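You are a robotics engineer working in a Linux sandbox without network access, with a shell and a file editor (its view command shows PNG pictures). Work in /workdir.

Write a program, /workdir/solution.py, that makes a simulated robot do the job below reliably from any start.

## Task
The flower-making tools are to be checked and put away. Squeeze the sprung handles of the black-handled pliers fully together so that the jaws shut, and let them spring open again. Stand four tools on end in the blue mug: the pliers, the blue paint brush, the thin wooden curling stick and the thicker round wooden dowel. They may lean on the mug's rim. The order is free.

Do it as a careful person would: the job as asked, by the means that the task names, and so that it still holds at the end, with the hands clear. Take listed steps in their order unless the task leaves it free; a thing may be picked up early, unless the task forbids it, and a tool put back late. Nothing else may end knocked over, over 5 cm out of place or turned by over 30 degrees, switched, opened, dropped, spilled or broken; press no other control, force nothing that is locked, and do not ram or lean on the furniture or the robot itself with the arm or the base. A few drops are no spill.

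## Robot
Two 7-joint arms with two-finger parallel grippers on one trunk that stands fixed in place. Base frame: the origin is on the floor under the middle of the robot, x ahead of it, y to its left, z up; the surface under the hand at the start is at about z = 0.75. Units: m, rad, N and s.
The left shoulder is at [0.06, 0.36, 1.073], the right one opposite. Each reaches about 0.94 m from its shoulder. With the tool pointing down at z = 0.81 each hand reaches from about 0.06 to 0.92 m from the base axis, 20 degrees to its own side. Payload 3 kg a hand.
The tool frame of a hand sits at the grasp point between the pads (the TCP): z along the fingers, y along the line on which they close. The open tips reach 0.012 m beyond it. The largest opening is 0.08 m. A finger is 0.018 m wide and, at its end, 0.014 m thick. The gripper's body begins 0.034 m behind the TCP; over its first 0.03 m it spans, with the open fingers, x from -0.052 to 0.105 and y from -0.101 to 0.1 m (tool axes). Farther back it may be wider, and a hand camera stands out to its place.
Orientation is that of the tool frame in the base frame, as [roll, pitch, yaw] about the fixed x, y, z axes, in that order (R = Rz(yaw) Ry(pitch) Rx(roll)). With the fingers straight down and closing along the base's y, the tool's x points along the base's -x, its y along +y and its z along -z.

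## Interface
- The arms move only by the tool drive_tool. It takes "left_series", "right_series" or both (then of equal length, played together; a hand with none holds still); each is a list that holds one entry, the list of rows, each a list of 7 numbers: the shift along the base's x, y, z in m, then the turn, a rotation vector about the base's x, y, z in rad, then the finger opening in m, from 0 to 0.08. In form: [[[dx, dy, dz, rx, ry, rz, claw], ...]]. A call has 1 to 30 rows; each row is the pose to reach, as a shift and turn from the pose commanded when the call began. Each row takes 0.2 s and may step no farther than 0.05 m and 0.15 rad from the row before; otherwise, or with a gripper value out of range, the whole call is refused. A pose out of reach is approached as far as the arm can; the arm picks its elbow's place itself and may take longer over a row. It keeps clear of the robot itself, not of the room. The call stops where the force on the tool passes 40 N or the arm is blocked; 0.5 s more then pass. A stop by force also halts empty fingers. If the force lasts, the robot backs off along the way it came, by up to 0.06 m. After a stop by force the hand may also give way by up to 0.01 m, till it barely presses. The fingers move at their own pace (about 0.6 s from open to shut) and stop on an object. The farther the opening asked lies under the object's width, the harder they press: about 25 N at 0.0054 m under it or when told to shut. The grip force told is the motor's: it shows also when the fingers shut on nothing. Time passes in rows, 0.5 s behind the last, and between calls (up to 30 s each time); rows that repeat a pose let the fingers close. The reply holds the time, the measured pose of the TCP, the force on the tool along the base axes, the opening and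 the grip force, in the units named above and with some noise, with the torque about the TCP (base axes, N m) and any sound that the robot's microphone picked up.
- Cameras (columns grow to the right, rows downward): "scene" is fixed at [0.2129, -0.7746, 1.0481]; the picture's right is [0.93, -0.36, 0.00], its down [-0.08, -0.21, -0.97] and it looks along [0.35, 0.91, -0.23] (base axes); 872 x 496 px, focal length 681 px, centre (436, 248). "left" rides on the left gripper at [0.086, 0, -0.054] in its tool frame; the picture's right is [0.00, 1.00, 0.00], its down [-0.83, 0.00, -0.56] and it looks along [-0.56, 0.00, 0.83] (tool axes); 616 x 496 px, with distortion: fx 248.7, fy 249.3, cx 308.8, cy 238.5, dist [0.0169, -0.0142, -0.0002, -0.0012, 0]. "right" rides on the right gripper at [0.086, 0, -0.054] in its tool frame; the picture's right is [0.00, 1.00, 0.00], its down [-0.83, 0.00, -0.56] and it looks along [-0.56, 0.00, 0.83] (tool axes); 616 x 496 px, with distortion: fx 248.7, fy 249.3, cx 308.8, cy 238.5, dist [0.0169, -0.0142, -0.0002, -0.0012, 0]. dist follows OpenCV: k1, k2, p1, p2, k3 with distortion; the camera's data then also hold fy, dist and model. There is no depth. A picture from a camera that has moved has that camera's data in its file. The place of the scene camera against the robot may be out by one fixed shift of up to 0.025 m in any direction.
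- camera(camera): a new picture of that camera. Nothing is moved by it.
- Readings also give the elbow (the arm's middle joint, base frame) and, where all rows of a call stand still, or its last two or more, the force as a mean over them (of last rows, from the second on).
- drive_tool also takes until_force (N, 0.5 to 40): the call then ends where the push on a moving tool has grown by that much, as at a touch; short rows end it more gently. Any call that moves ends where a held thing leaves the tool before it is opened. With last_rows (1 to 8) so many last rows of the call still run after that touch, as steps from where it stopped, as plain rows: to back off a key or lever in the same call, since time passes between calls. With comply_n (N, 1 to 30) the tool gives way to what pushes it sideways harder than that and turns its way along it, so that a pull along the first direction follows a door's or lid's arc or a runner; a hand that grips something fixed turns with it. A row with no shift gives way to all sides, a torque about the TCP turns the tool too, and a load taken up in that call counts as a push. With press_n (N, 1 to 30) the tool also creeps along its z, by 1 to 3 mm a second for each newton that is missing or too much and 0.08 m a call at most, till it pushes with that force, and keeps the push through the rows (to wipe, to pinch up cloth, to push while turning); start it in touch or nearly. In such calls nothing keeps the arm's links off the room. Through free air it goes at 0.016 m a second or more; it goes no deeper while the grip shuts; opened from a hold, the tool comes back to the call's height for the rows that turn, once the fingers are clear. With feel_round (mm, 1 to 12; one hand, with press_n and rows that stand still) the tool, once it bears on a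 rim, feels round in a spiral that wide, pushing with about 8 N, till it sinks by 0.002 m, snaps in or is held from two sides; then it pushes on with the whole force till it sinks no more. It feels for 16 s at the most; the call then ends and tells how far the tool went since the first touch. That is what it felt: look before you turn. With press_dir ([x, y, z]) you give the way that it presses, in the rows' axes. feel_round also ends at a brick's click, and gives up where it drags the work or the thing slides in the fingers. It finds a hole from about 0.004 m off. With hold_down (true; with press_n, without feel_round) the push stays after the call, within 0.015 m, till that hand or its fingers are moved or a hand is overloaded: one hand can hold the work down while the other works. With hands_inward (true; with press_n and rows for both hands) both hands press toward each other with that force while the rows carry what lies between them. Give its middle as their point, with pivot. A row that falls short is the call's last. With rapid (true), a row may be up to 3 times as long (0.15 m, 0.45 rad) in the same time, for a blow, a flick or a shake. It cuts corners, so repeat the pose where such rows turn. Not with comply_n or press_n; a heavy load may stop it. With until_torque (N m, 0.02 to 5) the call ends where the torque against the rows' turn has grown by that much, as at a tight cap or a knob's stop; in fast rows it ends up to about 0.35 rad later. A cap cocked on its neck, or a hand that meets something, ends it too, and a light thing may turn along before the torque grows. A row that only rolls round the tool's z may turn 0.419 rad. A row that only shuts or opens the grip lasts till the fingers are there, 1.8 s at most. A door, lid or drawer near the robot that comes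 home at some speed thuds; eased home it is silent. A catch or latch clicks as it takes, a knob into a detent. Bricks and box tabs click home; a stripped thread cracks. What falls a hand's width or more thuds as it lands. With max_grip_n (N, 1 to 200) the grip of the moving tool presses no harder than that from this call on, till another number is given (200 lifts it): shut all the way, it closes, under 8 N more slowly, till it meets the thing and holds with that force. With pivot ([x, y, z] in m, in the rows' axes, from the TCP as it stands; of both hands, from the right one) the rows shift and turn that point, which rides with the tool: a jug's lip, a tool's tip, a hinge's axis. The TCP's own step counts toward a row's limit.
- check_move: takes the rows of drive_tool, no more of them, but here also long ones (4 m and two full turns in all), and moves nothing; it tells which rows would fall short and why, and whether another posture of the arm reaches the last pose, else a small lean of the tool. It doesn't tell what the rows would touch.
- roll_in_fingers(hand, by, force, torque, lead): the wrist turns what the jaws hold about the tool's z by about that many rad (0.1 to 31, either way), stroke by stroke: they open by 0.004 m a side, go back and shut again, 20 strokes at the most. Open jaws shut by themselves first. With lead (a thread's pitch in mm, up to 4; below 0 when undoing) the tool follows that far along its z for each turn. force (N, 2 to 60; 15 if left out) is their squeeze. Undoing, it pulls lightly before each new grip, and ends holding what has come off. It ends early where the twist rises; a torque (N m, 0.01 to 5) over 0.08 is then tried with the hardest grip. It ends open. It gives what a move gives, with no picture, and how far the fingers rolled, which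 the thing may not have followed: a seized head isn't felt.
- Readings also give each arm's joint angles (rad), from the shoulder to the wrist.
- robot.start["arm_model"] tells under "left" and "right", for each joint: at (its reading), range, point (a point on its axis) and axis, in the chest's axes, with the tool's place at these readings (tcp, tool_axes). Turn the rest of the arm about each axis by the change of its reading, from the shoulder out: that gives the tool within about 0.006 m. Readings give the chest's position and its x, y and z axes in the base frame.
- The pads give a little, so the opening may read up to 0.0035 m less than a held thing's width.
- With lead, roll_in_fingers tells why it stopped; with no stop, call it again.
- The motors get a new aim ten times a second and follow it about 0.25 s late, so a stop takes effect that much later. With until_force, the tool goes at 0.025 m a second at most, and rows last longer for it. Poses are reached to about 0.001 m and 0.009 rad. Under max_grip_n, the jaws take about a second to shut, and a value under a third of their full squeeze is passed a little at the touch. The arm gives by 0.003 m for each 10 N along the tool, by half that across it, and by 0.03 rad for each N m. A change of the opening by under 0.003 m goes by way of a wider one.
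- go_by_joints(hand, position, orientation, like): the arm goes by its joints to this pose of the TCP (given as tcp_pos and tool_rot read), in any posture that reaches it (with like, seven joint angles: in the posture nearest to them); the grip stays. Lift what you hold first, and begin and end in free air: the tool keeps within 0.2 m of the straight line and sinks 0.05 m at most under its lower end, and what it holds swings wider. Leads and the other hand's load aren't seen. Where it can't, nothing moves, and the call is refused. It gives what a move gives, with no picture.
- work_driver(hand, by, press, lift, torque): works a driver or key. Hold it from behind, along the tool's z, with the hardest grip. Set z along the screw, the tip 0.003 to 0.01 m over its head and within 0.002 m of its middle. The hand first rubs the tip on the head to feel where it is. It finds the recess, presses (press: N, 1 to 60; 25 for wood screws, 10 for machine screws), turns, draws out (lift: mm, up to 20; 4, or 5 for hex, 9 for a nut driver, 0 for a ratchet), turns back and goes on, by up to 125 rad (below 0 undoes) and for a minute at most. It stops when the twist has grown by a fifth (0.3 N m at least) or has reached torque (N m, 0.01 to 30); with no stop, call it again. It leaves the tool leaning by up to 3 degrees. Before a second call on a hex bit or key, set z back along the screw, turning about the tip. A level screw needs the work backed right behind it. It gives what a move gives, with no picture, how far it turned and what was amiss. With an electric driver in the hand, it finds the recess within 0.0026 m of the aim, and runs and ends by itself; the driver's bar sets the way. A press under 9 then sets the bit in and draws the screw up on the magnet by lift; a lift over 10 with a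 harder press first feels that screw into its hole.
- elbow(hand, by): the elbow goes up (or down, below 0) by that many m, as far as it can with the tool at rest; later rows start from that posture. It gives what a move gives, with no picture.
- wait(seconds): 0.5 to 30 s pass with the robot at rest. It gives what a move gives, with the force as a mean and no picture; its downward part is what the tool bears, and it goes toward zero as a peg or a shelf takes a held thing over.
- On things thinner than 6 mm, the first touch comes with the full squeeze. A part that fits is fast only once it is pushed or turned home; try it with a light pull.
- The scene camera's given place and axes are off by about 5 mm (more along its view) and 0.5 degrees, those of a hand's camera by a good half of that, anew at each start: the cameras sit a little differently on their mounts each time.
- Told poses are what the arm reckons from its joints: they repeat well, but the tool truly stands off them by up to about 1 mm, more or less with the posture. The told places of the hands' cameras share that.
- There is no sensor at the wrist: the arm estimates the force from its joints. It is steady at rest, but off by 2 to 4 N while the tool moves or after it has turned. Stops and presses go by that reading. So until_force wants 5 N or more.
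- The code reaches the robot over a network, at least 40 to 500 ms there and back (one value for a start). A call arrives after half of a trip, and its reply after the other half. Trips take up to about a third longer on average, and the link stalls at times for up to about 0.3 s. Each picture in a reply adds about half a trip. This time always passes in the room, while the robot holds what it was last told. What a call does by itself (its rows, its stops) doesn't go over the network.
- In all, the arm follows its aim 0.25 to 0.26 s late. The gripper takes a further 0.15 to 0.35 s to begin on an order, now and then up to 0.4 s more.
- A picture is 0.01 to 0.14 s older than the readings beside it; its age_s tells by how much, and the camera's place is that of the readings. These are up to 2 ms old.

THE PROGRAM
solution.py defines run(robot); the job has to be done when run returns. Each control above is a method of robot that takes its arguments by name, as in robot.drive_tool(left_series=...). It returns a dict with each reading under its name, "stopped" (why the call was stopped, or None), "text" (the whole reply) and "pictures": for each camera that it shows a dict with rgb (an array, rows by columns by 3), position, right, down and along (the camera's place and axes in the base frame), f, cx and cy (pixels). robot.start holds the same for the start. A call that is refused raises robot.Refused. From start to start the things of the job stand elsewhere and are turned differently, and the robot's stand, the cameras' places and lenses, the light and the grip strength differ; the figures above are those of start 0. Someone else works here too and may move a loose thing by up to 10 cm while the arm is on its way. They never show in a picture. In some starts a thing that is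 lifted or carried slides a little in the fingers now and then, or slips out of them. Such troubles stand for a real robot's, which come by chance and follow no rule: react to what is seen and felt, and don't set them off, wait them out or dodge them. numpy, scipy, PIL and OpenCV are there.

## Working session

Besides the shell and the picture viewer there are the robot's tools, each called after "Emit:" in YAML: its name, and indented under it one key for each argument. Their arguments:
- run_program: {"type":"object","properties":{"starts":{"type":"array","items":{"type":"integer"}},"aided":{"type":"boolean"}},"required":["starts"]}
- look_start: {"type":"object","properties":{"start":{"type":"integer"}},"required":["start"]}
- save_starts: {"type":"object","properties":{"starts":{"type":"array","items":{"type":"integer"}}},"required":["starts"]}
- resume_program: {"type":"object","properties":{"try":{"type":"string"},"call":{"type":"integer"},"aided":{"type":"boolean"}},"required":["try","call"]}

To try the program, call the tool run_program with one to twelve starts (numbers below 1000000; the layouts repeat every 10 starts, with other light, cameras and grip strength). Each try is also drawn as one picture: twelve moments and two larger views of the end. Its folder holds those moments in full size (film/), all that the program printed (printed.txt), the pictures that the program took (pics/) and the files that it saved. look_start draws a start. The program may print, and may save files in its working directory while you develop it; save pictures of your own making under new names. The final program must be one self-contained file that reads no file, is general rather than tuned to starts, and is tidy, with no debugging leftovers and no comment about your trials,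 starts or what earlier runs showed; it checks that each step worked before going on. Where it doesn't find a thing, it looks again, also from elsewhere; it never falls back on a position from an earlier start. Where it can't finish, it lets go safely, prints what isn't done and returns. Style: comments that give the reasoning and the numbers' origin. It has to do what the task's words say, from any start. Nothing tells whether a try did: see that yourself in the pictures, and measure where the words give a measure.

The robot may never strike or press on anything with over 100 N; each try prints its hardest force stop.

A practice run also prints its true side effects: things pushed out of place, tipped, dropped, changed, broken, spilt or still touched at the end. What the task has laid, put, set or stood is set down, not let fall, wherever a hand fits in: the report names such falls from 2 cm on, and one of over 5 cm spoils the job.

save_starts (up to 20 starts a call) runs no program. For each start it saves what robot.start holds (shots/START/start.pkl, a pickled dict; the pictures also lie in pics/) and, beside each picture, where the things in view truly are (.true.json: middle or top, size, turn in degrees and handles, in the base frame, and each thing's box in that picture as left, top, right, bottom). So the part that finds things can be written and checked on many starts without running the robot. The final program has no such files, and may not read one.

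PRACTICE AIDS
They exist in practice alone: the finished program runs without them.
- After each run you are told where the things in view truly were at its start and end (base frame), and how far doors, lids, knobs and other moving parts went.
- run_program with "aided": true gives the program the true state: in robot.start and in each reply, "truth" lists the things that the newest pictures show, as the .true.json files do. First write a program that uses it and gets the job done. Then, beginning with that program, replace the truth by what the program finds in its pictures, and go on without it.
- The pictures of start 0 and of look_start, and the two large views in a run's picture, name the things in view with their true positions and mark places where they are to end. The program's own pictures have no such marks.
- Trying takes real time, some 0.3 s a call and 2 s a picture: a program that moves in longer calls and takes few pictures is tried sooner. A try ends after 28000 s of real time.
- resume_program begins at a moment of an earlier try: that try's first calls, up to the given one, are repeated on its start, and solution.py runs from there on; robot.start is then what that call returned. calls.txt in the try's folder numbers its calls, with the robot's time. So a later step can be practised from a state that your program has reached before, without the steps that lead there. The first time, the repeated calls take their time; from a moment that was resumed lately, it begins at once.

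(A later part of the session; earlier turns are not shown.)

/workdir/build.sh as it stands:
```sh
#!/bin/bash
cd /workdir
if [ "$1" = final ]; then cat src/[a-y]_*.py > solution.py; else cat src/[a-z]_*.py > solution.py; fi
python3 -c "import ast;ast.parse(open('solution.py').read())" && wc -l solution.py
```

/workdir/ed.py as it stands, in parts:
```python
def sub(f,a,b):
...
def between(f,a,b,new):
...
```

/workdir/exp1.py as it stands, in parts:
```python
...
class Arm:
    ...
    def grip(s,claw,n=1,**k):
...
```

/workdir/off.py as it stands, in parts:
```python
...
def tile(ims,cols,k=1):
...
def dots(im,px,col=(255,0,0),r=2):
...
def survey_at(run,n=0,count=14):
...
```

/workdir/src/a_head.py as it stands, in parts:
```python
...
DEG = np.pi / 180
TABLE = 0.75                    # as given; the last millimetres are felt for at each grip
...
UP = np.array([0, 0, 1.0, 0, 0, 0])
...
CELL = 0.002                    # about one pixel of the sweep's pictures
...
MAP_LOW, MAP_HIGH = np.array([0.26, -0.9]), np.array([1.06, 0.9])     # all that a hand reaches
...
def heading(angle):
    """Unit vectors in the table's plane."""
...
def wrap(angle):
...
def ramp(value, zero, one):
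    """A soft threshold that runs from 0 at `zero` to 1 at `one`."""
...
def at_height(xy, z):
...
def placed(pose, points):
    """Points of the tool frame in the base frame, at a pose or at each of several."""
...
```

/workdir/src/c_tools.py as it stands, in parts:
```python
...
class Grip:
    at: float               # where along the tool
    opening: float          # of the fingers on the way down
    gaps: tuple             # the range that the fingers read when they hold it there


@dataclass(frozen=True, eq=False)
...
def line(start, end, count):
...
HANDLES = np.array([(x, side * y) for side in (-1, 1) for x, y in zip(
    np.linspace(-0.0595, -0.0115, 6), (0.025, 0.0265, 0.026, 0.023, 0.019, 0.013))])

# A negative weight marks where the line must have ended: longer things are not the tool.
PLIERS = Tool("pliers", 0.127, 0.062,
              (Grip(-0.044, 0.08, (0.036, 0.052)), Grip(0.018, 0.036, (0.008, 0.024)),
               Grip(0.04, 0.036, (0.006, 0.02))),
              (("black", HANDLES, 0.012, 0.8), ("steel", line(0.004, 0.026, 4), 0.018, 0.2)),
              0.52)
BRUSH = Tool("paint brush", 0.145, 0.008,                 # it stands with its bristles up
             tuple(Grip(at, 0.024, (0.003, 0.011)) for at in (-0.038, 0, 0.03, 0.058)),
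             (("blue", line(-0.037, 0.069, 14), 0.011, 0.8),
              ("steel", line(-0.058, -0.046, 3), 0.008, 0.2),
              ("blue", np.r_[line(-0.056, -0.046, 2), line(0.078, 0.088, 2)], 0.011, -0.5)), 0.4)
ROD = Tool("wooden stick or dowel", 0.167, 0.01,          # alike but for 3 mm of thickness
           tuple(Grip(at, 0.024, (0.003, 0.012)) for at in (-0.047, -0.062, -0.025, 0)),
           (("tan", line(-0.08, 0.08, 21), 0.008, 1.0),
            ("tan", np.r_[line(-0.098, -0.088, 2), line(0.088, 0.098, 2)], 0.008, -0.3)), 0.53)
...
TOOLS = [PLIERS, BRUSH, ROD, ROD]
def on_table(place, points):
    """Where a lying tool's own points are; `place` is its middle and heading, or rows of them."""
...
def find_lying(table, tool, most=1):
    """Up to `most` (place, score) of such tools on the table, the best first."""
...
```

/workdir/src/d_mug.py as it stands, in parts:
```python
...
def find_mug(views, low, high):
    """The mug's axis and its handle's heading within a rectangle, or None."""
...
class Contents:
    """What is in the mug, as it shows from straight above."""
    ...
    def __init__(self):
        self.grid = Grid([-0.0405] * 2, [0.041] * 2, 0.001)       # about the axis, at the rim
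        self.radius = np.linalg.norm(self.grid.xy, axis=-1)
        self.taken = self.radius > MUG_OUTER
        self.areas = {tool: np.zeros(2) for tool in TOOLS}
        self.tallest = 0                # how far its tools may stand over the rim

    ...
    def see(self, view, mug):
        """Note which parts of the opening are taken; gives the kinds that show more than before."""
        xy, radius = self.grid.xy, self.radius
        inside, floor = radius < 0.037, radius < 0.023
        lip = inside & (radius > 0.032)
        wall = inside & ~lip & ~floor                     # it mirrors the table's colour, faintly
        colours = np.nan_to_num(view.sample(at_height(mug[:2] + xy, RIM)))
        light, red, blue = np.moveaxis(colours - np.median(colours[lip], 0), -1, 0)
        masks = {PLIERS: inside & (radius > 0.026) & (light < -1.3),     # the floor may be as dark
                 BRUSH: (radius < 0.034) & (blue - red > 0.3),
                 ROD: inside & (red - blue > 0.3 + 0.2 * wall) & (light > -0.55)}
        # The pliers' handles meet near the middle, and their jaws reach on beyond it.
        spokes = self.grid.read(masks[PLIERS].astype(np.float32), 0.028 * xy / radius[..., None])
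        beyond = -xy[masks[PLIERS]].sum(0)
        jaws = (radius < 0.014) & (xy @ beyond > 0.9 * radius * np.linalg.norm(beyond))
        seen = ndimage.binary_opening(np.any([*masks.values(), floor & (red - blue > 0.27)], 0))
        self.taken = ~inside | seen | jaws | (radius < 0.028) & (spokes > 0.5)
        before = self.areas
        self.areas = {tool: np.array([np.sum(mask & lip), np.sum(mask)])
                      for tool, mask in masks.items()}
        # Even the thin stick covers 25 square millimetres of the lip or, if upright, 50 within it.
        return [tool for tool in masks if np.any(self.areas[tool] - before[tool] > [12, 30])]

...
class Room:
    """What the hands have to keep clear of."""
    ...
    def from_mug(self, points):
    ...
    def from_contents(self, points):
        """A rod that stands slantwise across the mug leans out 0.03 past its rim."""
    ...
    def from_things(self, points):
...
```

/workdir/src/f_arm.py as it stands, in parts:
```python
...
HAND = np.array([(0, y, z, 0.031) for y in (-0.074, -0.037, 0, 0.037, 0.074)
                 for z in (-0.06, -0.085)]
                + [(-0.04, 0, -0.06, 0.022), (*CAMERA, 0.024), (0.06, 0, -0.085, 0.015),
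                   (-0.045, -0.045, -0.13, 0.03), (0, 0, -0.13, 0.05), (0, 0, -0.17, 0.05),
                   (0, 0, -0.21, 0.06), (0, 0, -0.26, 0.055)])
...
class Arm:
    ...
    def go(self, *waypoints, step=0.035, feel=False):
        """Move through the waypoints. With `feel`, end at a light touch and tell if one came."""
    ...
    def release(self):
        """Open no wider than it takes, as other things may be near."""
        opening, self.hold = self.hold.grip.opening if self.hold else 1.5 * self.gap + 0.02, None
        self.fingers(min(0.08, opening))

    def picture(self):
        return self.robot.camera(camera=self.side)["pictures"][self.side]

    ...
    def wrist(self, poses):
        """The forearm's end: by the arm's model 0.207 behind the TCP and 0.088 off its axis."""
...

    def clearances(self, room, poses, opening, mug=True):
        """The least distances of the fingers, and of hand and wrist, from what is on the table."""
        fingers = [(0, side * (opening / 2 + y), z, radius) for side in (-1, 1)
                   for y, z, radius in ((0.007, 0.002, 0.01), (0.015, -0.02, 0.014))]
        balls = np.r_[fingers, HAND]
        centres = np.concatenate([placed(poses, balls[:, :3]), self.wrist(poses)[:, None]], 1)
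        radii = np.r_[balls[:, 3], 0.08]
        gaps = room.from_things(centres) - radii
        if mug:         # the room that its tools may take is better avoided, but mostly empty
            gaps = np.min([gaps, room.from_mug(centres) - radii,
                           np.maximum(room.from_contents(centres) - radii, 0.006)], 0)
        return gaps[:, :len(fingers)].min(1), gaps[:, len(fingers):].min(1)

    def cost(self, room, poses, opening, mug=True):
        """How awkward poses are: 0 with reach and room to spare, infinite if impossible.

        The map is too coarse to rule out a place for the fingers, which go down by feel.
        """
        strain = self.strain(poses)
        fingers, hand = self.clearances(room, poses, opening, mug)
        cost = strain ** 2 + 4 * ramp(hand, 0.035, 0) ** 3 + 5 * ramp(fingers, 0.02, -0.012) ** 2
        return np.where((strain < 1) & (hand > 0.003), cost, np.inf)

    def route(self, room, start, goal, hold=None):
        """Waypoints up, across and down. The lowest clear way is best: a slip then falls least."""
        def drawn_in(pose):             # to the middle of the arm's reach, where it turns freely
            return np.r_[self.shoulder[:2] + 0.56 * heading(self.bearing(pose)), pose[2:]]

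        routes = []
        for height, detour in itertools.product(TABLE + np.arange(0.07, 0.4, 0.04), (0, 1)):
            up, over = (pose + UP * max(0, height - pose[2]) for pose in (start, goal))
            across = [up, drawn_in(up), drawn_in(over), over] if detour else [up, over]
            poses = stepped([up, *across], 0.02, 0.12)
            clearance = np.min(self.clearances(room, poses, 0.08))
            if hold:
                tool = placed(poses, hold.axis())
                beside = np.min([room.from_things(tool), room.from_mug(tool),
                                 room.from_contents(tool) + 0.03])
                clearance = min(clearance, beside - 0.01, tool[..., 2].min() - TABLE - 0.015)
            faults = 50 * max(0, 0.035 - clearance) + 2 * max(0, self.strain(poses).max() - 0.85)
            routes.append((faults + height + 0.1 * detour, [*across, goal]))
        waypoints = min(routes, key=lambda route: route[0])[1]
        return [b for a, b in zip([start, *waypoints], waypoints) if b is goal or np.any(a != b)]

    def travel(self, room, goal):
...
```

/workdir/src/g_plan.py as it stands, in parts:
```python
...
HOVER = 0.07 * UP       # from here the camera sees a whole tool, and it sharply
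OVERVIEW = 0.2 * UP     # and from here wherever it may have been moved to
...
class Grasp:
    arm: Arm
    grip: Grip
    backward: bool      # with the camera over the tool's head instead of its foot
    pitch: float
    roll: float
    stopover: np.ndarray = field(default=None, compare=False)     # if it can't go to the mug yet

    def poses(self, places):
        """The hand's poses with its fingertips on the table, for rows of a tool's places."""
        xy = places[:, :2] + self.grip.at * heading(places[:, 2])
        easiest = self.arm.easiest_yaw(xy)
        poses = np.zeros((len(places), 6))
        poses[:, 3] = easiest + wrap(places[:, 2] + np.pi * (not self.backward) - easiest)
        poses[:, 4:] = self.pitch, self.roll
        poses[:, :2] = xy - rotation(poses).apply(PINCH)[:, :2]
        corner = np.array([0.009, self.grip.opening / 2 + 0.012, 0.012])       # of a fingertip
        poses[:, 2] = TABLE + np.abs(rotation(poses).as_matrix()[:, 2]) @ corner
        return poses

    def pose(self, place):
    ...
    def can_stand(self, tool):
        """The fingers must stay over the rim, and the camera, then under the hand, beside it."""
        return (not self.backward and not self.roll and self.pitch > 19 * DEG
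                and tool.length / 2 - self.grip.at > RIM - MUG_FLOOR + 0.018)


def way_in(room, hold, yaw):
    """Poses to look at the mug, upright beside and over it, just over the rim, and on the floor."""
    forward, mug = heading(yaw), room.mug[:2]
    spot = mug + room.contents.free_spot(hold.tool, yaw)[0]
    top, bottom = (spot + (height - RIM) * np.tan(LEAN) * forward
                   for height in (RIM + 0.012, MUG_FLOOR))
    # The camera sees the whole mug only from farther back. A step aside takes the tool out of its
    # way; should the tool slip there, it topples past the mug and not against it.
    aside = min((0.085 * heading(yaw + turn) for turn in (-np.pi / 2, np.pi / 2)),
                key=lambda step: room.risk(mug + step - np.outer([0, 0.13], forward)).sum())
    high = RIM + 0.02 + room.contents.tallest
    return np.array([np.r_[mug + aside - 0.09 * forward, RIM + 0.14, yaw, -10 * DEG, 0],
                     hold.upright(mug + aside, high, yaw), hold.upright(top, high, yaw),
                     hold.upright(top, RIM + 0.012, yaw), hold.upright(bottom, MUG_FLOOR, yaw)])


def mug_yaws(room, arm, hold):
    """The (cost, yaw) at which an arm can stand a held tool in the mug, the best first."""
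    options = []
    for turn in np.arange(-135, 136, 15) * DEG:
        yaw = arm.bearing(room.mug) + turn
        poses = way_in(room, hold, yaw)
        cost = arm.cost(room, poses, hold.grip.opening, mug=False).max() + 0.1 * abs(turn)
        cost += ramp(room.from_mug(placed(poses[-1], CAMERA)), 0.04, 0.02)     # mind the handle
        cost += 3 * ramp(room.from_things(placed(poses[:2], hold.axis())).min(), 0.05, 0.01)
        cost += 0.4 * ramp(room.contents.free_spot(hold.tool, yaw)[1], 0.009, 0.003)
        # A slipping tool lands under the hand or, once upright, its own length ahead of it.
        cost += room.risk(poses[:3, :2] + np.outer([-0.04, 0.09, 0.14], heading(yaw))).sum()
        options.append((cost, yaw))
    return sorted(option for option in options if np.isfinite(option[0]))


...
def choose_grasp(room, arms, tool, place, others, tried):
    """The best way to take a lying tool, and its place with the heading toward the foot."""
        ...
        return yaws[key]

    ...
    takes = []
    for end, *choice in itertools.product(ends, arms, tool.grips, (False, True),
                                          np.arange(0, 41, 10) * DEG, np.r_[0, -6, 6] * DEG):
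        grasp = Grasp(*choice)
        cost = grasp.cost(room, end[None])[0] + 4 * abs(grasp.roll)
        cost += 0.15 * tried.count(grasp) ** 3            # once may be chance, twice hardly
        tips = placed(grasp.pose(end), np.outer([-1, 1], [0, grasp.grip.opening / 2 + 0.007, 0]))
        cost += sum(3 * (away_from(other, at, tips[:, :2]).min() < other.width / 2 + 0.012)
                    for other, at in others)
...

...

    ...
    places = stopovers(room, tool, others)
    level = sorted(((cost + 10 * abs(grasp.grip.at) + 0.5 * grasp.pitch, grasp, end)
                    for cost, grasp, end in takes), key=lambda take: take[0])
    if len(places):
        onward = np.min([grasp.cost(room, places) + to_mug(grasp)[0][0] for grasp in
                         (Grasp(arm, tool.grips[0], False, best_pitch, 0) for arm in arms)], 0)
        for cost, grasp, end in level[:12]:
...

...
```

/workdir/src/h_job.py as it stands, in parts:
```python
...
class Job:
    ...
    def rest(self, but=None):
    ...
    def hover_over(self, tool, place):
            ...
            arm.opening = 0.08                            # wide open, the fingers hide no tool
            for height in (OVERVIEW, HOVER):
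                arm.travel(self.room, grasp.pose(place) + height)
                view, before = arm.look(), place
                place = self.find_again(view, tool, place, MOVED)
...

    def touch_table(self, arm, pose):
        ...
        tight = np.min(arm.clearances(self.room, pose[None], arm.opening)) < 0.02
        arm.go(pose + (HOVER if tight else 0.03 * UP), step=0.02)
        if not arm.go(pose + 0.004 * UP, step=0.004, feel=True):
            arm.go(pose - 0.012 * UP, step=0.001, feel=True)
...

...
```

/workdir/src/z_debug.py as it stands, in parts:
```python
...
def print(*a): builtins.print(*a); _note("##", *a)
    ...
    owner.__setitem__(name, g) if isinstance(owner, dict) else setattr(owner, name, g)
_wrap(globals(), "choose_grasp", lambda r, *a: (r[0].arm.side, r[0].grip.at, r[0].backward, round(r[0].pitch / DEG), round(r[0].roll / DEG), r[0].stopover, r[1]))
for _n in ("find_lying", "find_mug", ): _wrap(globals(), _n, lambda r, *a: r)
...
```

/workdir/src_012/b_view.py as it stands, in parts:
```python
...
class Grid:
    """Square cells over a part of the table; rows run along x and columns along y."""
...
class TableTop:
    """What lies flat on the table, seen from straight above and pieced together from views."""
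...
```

```bash
cd /workdir && cat > /tmp/p.py <<'E'
from ed import *
sub('c_tools.py','''    gaps: tuple             # the range that the fingers read when they hold it there
''','''    gaps: tuple             # the range that the fingers read when they hold it there
    aside: float = 0        # how far off the tool's middle line
''')
sub('c_tools.py','''               Grip(0.04, 0.036, (0.006, 0.02))),
''','''               *(Grip(-0.046, 0.024, (0.005, 0.013), aside) for aside in (-0.026, 0.026))),
''')
sub('c_tools.py','''# A negative weight marks where''','''# The pliers go into the mug by both handles; out of a tight place, by the joint or by one handle.
# A negative weight marks where''')
sub('f_arm.py','''        self.fingers(min(0.08, opening))
''','''        self.fingers(min(0.08, opening))
        if self.gap < self.opening - 0.0015:      # wedged between two things, they would lift them
            self.fingers(max(0, self.gap - 0.004))
''')
between('f_arm.py','    def clearances(','    def route(','''    def clearances(self, room, poses, opening, mug=True):
        """The least distances that are rough (fingers from the map) and that are sure (the rest)."""
        fingers = [(0, side * (opening / 2 + y), z, radius) for side in (-1, 1)
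                   for y, z, radius in ((0.007, 0.002, 0.01), (0.015, -0.02, 0.014))]
        balls = np.r_[fingers, HAND]
        centres = np.concatenate([placed(poses, balls[:, :3]), self.wrist(poses)[:, None]], 1)
        radii = np.r_[balls[:, 3], 0.08]
        rough, sure = np.split(room.from_things(centres) - radii, [len(fingers)], 1)
        if mug:         # the room that its tools may take is better avoided, but mostly empty
            sure = np.c_[sure, room.from_mug(centres) - radii,
                         np.maximum(room.from_contents(centres) - radii, 0.006)]
        return rough.min(1), sure.min(1)

    def cost(self, room, poses, opening, mug=True):
        """How awkward poses are: 0 with reach and room to spare, infinite if impossible.

        The map is too coarse to rule out a place for the fingers, which go down by feel.
        """
        strain = self.strain(poses)
        rough, sure = self.clearances(room, poses, opening, mug)
        cost = strain ** 2 + 4 * ramp(sure, 0.035, 0) ** 3 + 5 * ramp(rough, 0.02, -0.012) ** 2
        return np.where((strain < 1) & (sure > 0.003), cost, np.inf)

''')
sub('g_plan.py','''    roll: float
''','''    roll: float = 0
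    skew: float = 0     # askew to the tool, which then turns as the fingers shut
''')
sub('g_plan.py','''        xy = places[:, :2] + self.grip.at * heading(places[:, 2])
''','''        xy = on_table(places, np.array([[self.grip.at, self.grip.aside]]))[:, 0]
        yaws = places[:, 2] + self.skew + np.pi * (not self.backward)
''')
sub('g_plan.py','wrap(places[:, 2] + np.pi * (not self.backward) - easiest)','wrap(yaws - easiest)')
sub('g_plan.py','''        return (not self.backward and not self.roll and self.pitch > 19 * DEG
                and tool.length''','''        return (not any((self.backward, self.roll, self.skew, self.grip.aside))
                and self.pitch > 19 * DEG
                and tool.length''')
sub('g_plan.py','''    for end, *choice in itertools.product(ends, arms, tool.grips, (False, True),
                                          np.arange(0, 41, 10) * DEG, np.r_[0, -6, 6] * DEG):
        grasp = Grasp(*choice)
        cost = grasp.cost(room, end[None])[0] + 4 * abs(grasp.roll)
        cost += 0.15 * tried.count(grasp) ** 3            # once may be chance, twice hardly
''','''    slants = np.array([(0, 0), (-6, 0), (6, 0), (0, -25), (0, 25)]) * DEG     # more would miss it
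    for end, *choice, slant in itertools.product(ends, arms, tool.grips, (False, True),
                                                 np.arange(0, 41, 10) * DEG, slants):
        grasp = Grasp(*choice, *slant)
        if tried.count(grasp) > 2 or slant.any() and grasp.grip == PLIERS.grips[0]:
            continue
        cost = grasp.cost(room, end[None])[0] + np.abs(slant) @ [4, 3]
        cost += 0.15 * tried.count(grasp) ** 3            # once may be chance, twice hardly
''')
sub('g_plan.py','cost + 10 * abs(grasp.grip.at) + 0.5 * grasp.pitch, grasp, end)\n                    for cost, grasp, end in takes), key','cost + 10 * np.hypot(grasp.grip.at, 2 * grasp.grip.aside) + grasp.pitch / 2,\n                     grasp, end) for cost, grasp, end in takes), key')
sub('g_plan.py','False, best_pitch, 0)','False, best_pitch)')
sub('g_plan.py','RIM + 0.14, yaw, -10 * DEG','RIM + 0.11, yaw, -17 * DEG')
sub('g_plan.py','''        # A slipping tool lands''','''        cost += 0.6 * ramp(np.max(room.contents.heads @ -heading(yaw), initial=0), 0.005, 0.03)
        # A slipping tool lands''')
sub('d_mug.py','''        self.tallest = 0                # how far its''','''        self.heads = np.zeros((0, 2))   # where long tools lean over the rim, into a hand's way
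        self.tallest = 0                # how far its''')
sub('d_mug.py','''        before = self.areas
''','''        self.heads = xy[seen & (masks[ROD] & lip | masks[BRUSH] & ~floor)]
        before = self.areas
''')
between('h_job.py','''            for height in (OVERVIEW, HOVER):''','''                view, before''','''            heights = np.linspace(HOVER, OVERVIEW, 4)
            clear = np.min(arm.clearances(self.room, grasp.pose(place) + heights, 0.08), 0) > 0.015
            for height in (OVERVIEW, next(iter(heights[clear]), OVERVIEW)):
                arm.travel(self.room, grasp.pose(place) + height)
''')
sub('h_job.py','''        arm.go(pose + (HOVER if tight else 0.03 * UP), step=0.02)
''','''        arm.go(pose + UP * (arm.pose[2] - pose[2] if tight else 0.03), step=0.02)
''')
sub('z_debug.py','round(r[0].roll / DEG)','round((r[0].roll + r[0].skew) / DEG)')
E
python3 /tmp/p.py; cat > feas.py <<'E'
from off import *
Arm.can_go=lambda s,w: True
arms=[Arm(FakeRobot,h) for h in('left','right')]
for a in arms: a.pose=a.rest.copy()
def room_of(r,n):
    rows=survey_at(r,n); V=sum(rows,[]); tab=TableTop(V,Grid(MAP_LOW,MAP_HIGH,CELL))
    L=[(t,p) for t in dict.fromkeys(TOOLS) for p,_ in find_lying(tab,t,TOOLS.count(t))]
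    return Room(rows,tab,find_mug(V,MAP_LOW,MAP_HIGH),Contents(),L),L
def tell(room,t,p):
    try:
        g,e=choose_grasp(room,arms,t,p,[],[]); return (g.arm.side[0],g.grip.at,g.grip.aside,g.backward,round(g.pitch/DEG),round((g.roll+g.skew)/DEG),g.stopover is not None,np.ravel(g.arm.clearances(room,g.pose(e)[None],g.grip.opening)))
    except Trouble: return None
if __name__=='__main__':
    rng=np.random.default_rng(0)
    for r,n in(('015_start3',55),('015_start4',315),('012_start18',57)):
        room,L=room_of(r,n); t0=time.time(); print(r,L[0][1],tell(room,*L[0]),round(time.time()-t0,1))
        for t in (PLIERS,ROD):
            out=[]
            while len(out)<14:
                p=np.r_[room.mug[:2]+rng.uniform(0.05,0.14)*heading(rng.uniform(80,280)*DEG),rng.uniform(0,6.28)]
                if room.from_mug(at_height(on_table(p,line(-.5,.5,9)*t.length),TABLE)).min()<t.width/2: continue
                out.append(tell(room,t,p) is not None)
                if not out[-1]: print('   no',t.name[:6],p-np.r_[room.mug[:2],0])
            print(t.name,np.mean(out))
E
python3 feas.py
```

```text
015_start3 [ 0.635 -0.424  2.251] None 0.5
pliers 1.0
   no wooden [ 0.005 -0.063  5.589]
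wooden stick or dowel 0.9285714285714286
015_start4 [ 0.574 -0.176  0.113] ('l', -0.046, -0.026, False, 40, 0, True, array([0.052, 0.018])) 0.6
pliers 1.0
wooden stick or dowel 1.0
012_start18 [0.636 0.134 1.484] ('l', -0.038, 0, False, 20, 0, False, array([0.068, 0.029])) 0.9
pliers 1.0
wooden stick or dowel 1.0
```

```bash
cd /workdir && cat > /tmp/a.py <<'E'
from feas import *
ims=[]
for r,n,c in(('015_start3',55,14),('012_start18',57,28)):
    rows=survey_at(r,n,c); V=sum(rows,[]); tab=TableTop(V,Grid(MAP_LOW,MAP_HIGH,CELL))
    L=[(t,p) for t in dict.fromkeys(TOOLS) for p,_ in find_lying(tab,t,TOOLS.count(t))]
    room=Room(rows,tab,find_mug(V,MAP_LOW,MAP_HIGH),Contents(),L); t,p=L[0]; print(p,room.mug); R=[]
    for *c,s in itertools.product(arms,t.grips,(0,1),np.arange(0,51,10)*DEG,np.r_[0,-25,25,-45,45]*DEG):
        g=Grasp(*c,0,s); P=g.pose(p)[None]; st=g.arm.strain(P)[0]; a,b=np.ravel(g.arm.clearances(room,P,g.grip.opening)); b2=g.arm.clearances(room,P,g.grip.opening,False)[1][0]
        if st<1: R.append((round(b,3),round(b2,3),round(a,3),round(st,2),g.arm.side,g.grip.at,g.grip.aside,g.backward,round(g.pitch/DEG),round(s/DEG)))
    for x in sorted(R,reverse=True)[:4]: print(*x)
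    im=g8(room.distances[...,6]*10); im=cv2.resize(im,None,fx=5,fy=5,interpolation=0); im[...,2]=np.minimum(im[...,2],255-80*tab.bare[:400,:900]); 
    dots(im,((on_table(p,np.r_[HANDLES,line(0,0.06,5)])-MAP_LOW)/CELL)[:,::-1]); dots(im,((room.mug[:2]+0.039*heading(np.arange(30)*.21)-MAP_LOW)/CELL)[:,::-1],(0,0,255),1); ims.append(im)
tile(ims,1)
E
python3 /tmp/a.py
```

```text
[ 0.635 -0.424  2.251] [ 0.632 -0.344  5.411]
0.0 0.015 0.069 0.11 right 0.018 0 0 30 -45
-0.0 -0.0 0.065 0.03 right 0.018 0 0 40 -45
-0.002 0.003 0.017 0.31 right -0.046 -0.026 0 0 -45
-0.008 -0.008 0.014 0.23 right -0.046 -0.026 0 10 -45
[ 0.84  -0.023  0.074] [ 0.694 -0.036  0.524]
-0.009 -0.004 0.013 0.64 right -0.046 -0.026 0 10 -25
-0.016 -0.016 0.016 0.82 left -0.046 -0.026 0 20 -25
-0.016 -0.016 0.016 0.29 right -0.046 -0.026 0 20 -25
-0.018 -0.018 0.01 0.93 right -0.046 -0.026 1 0 -45
```

View /tmp/m.png

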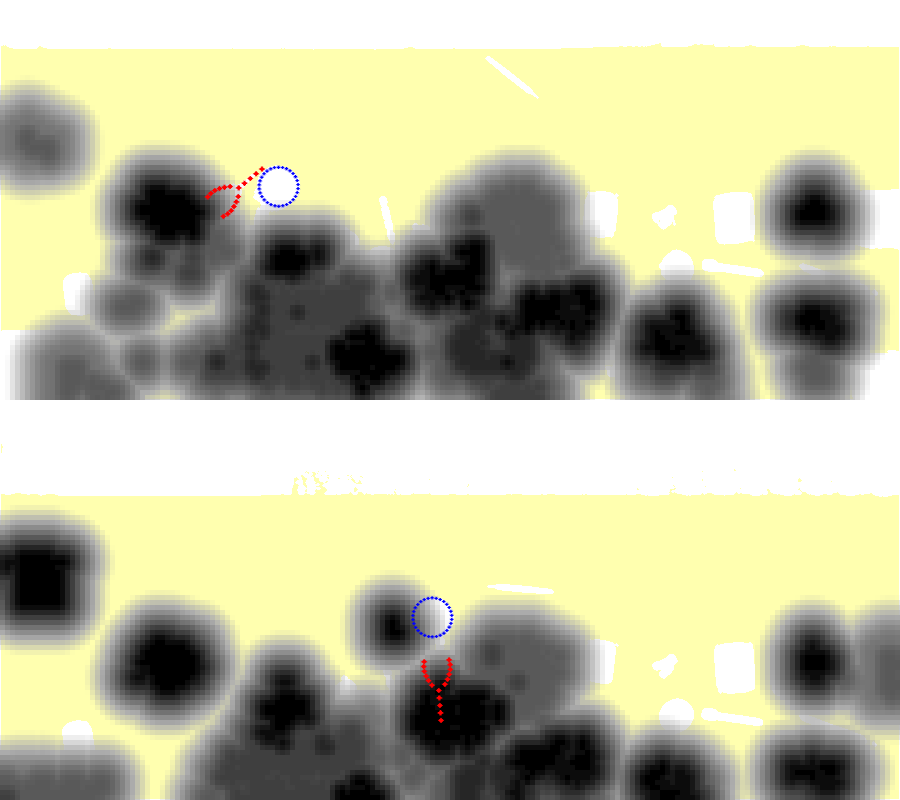

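```bash
cd /workdir && ./build.sh
```

```text
1334 solution.py
```

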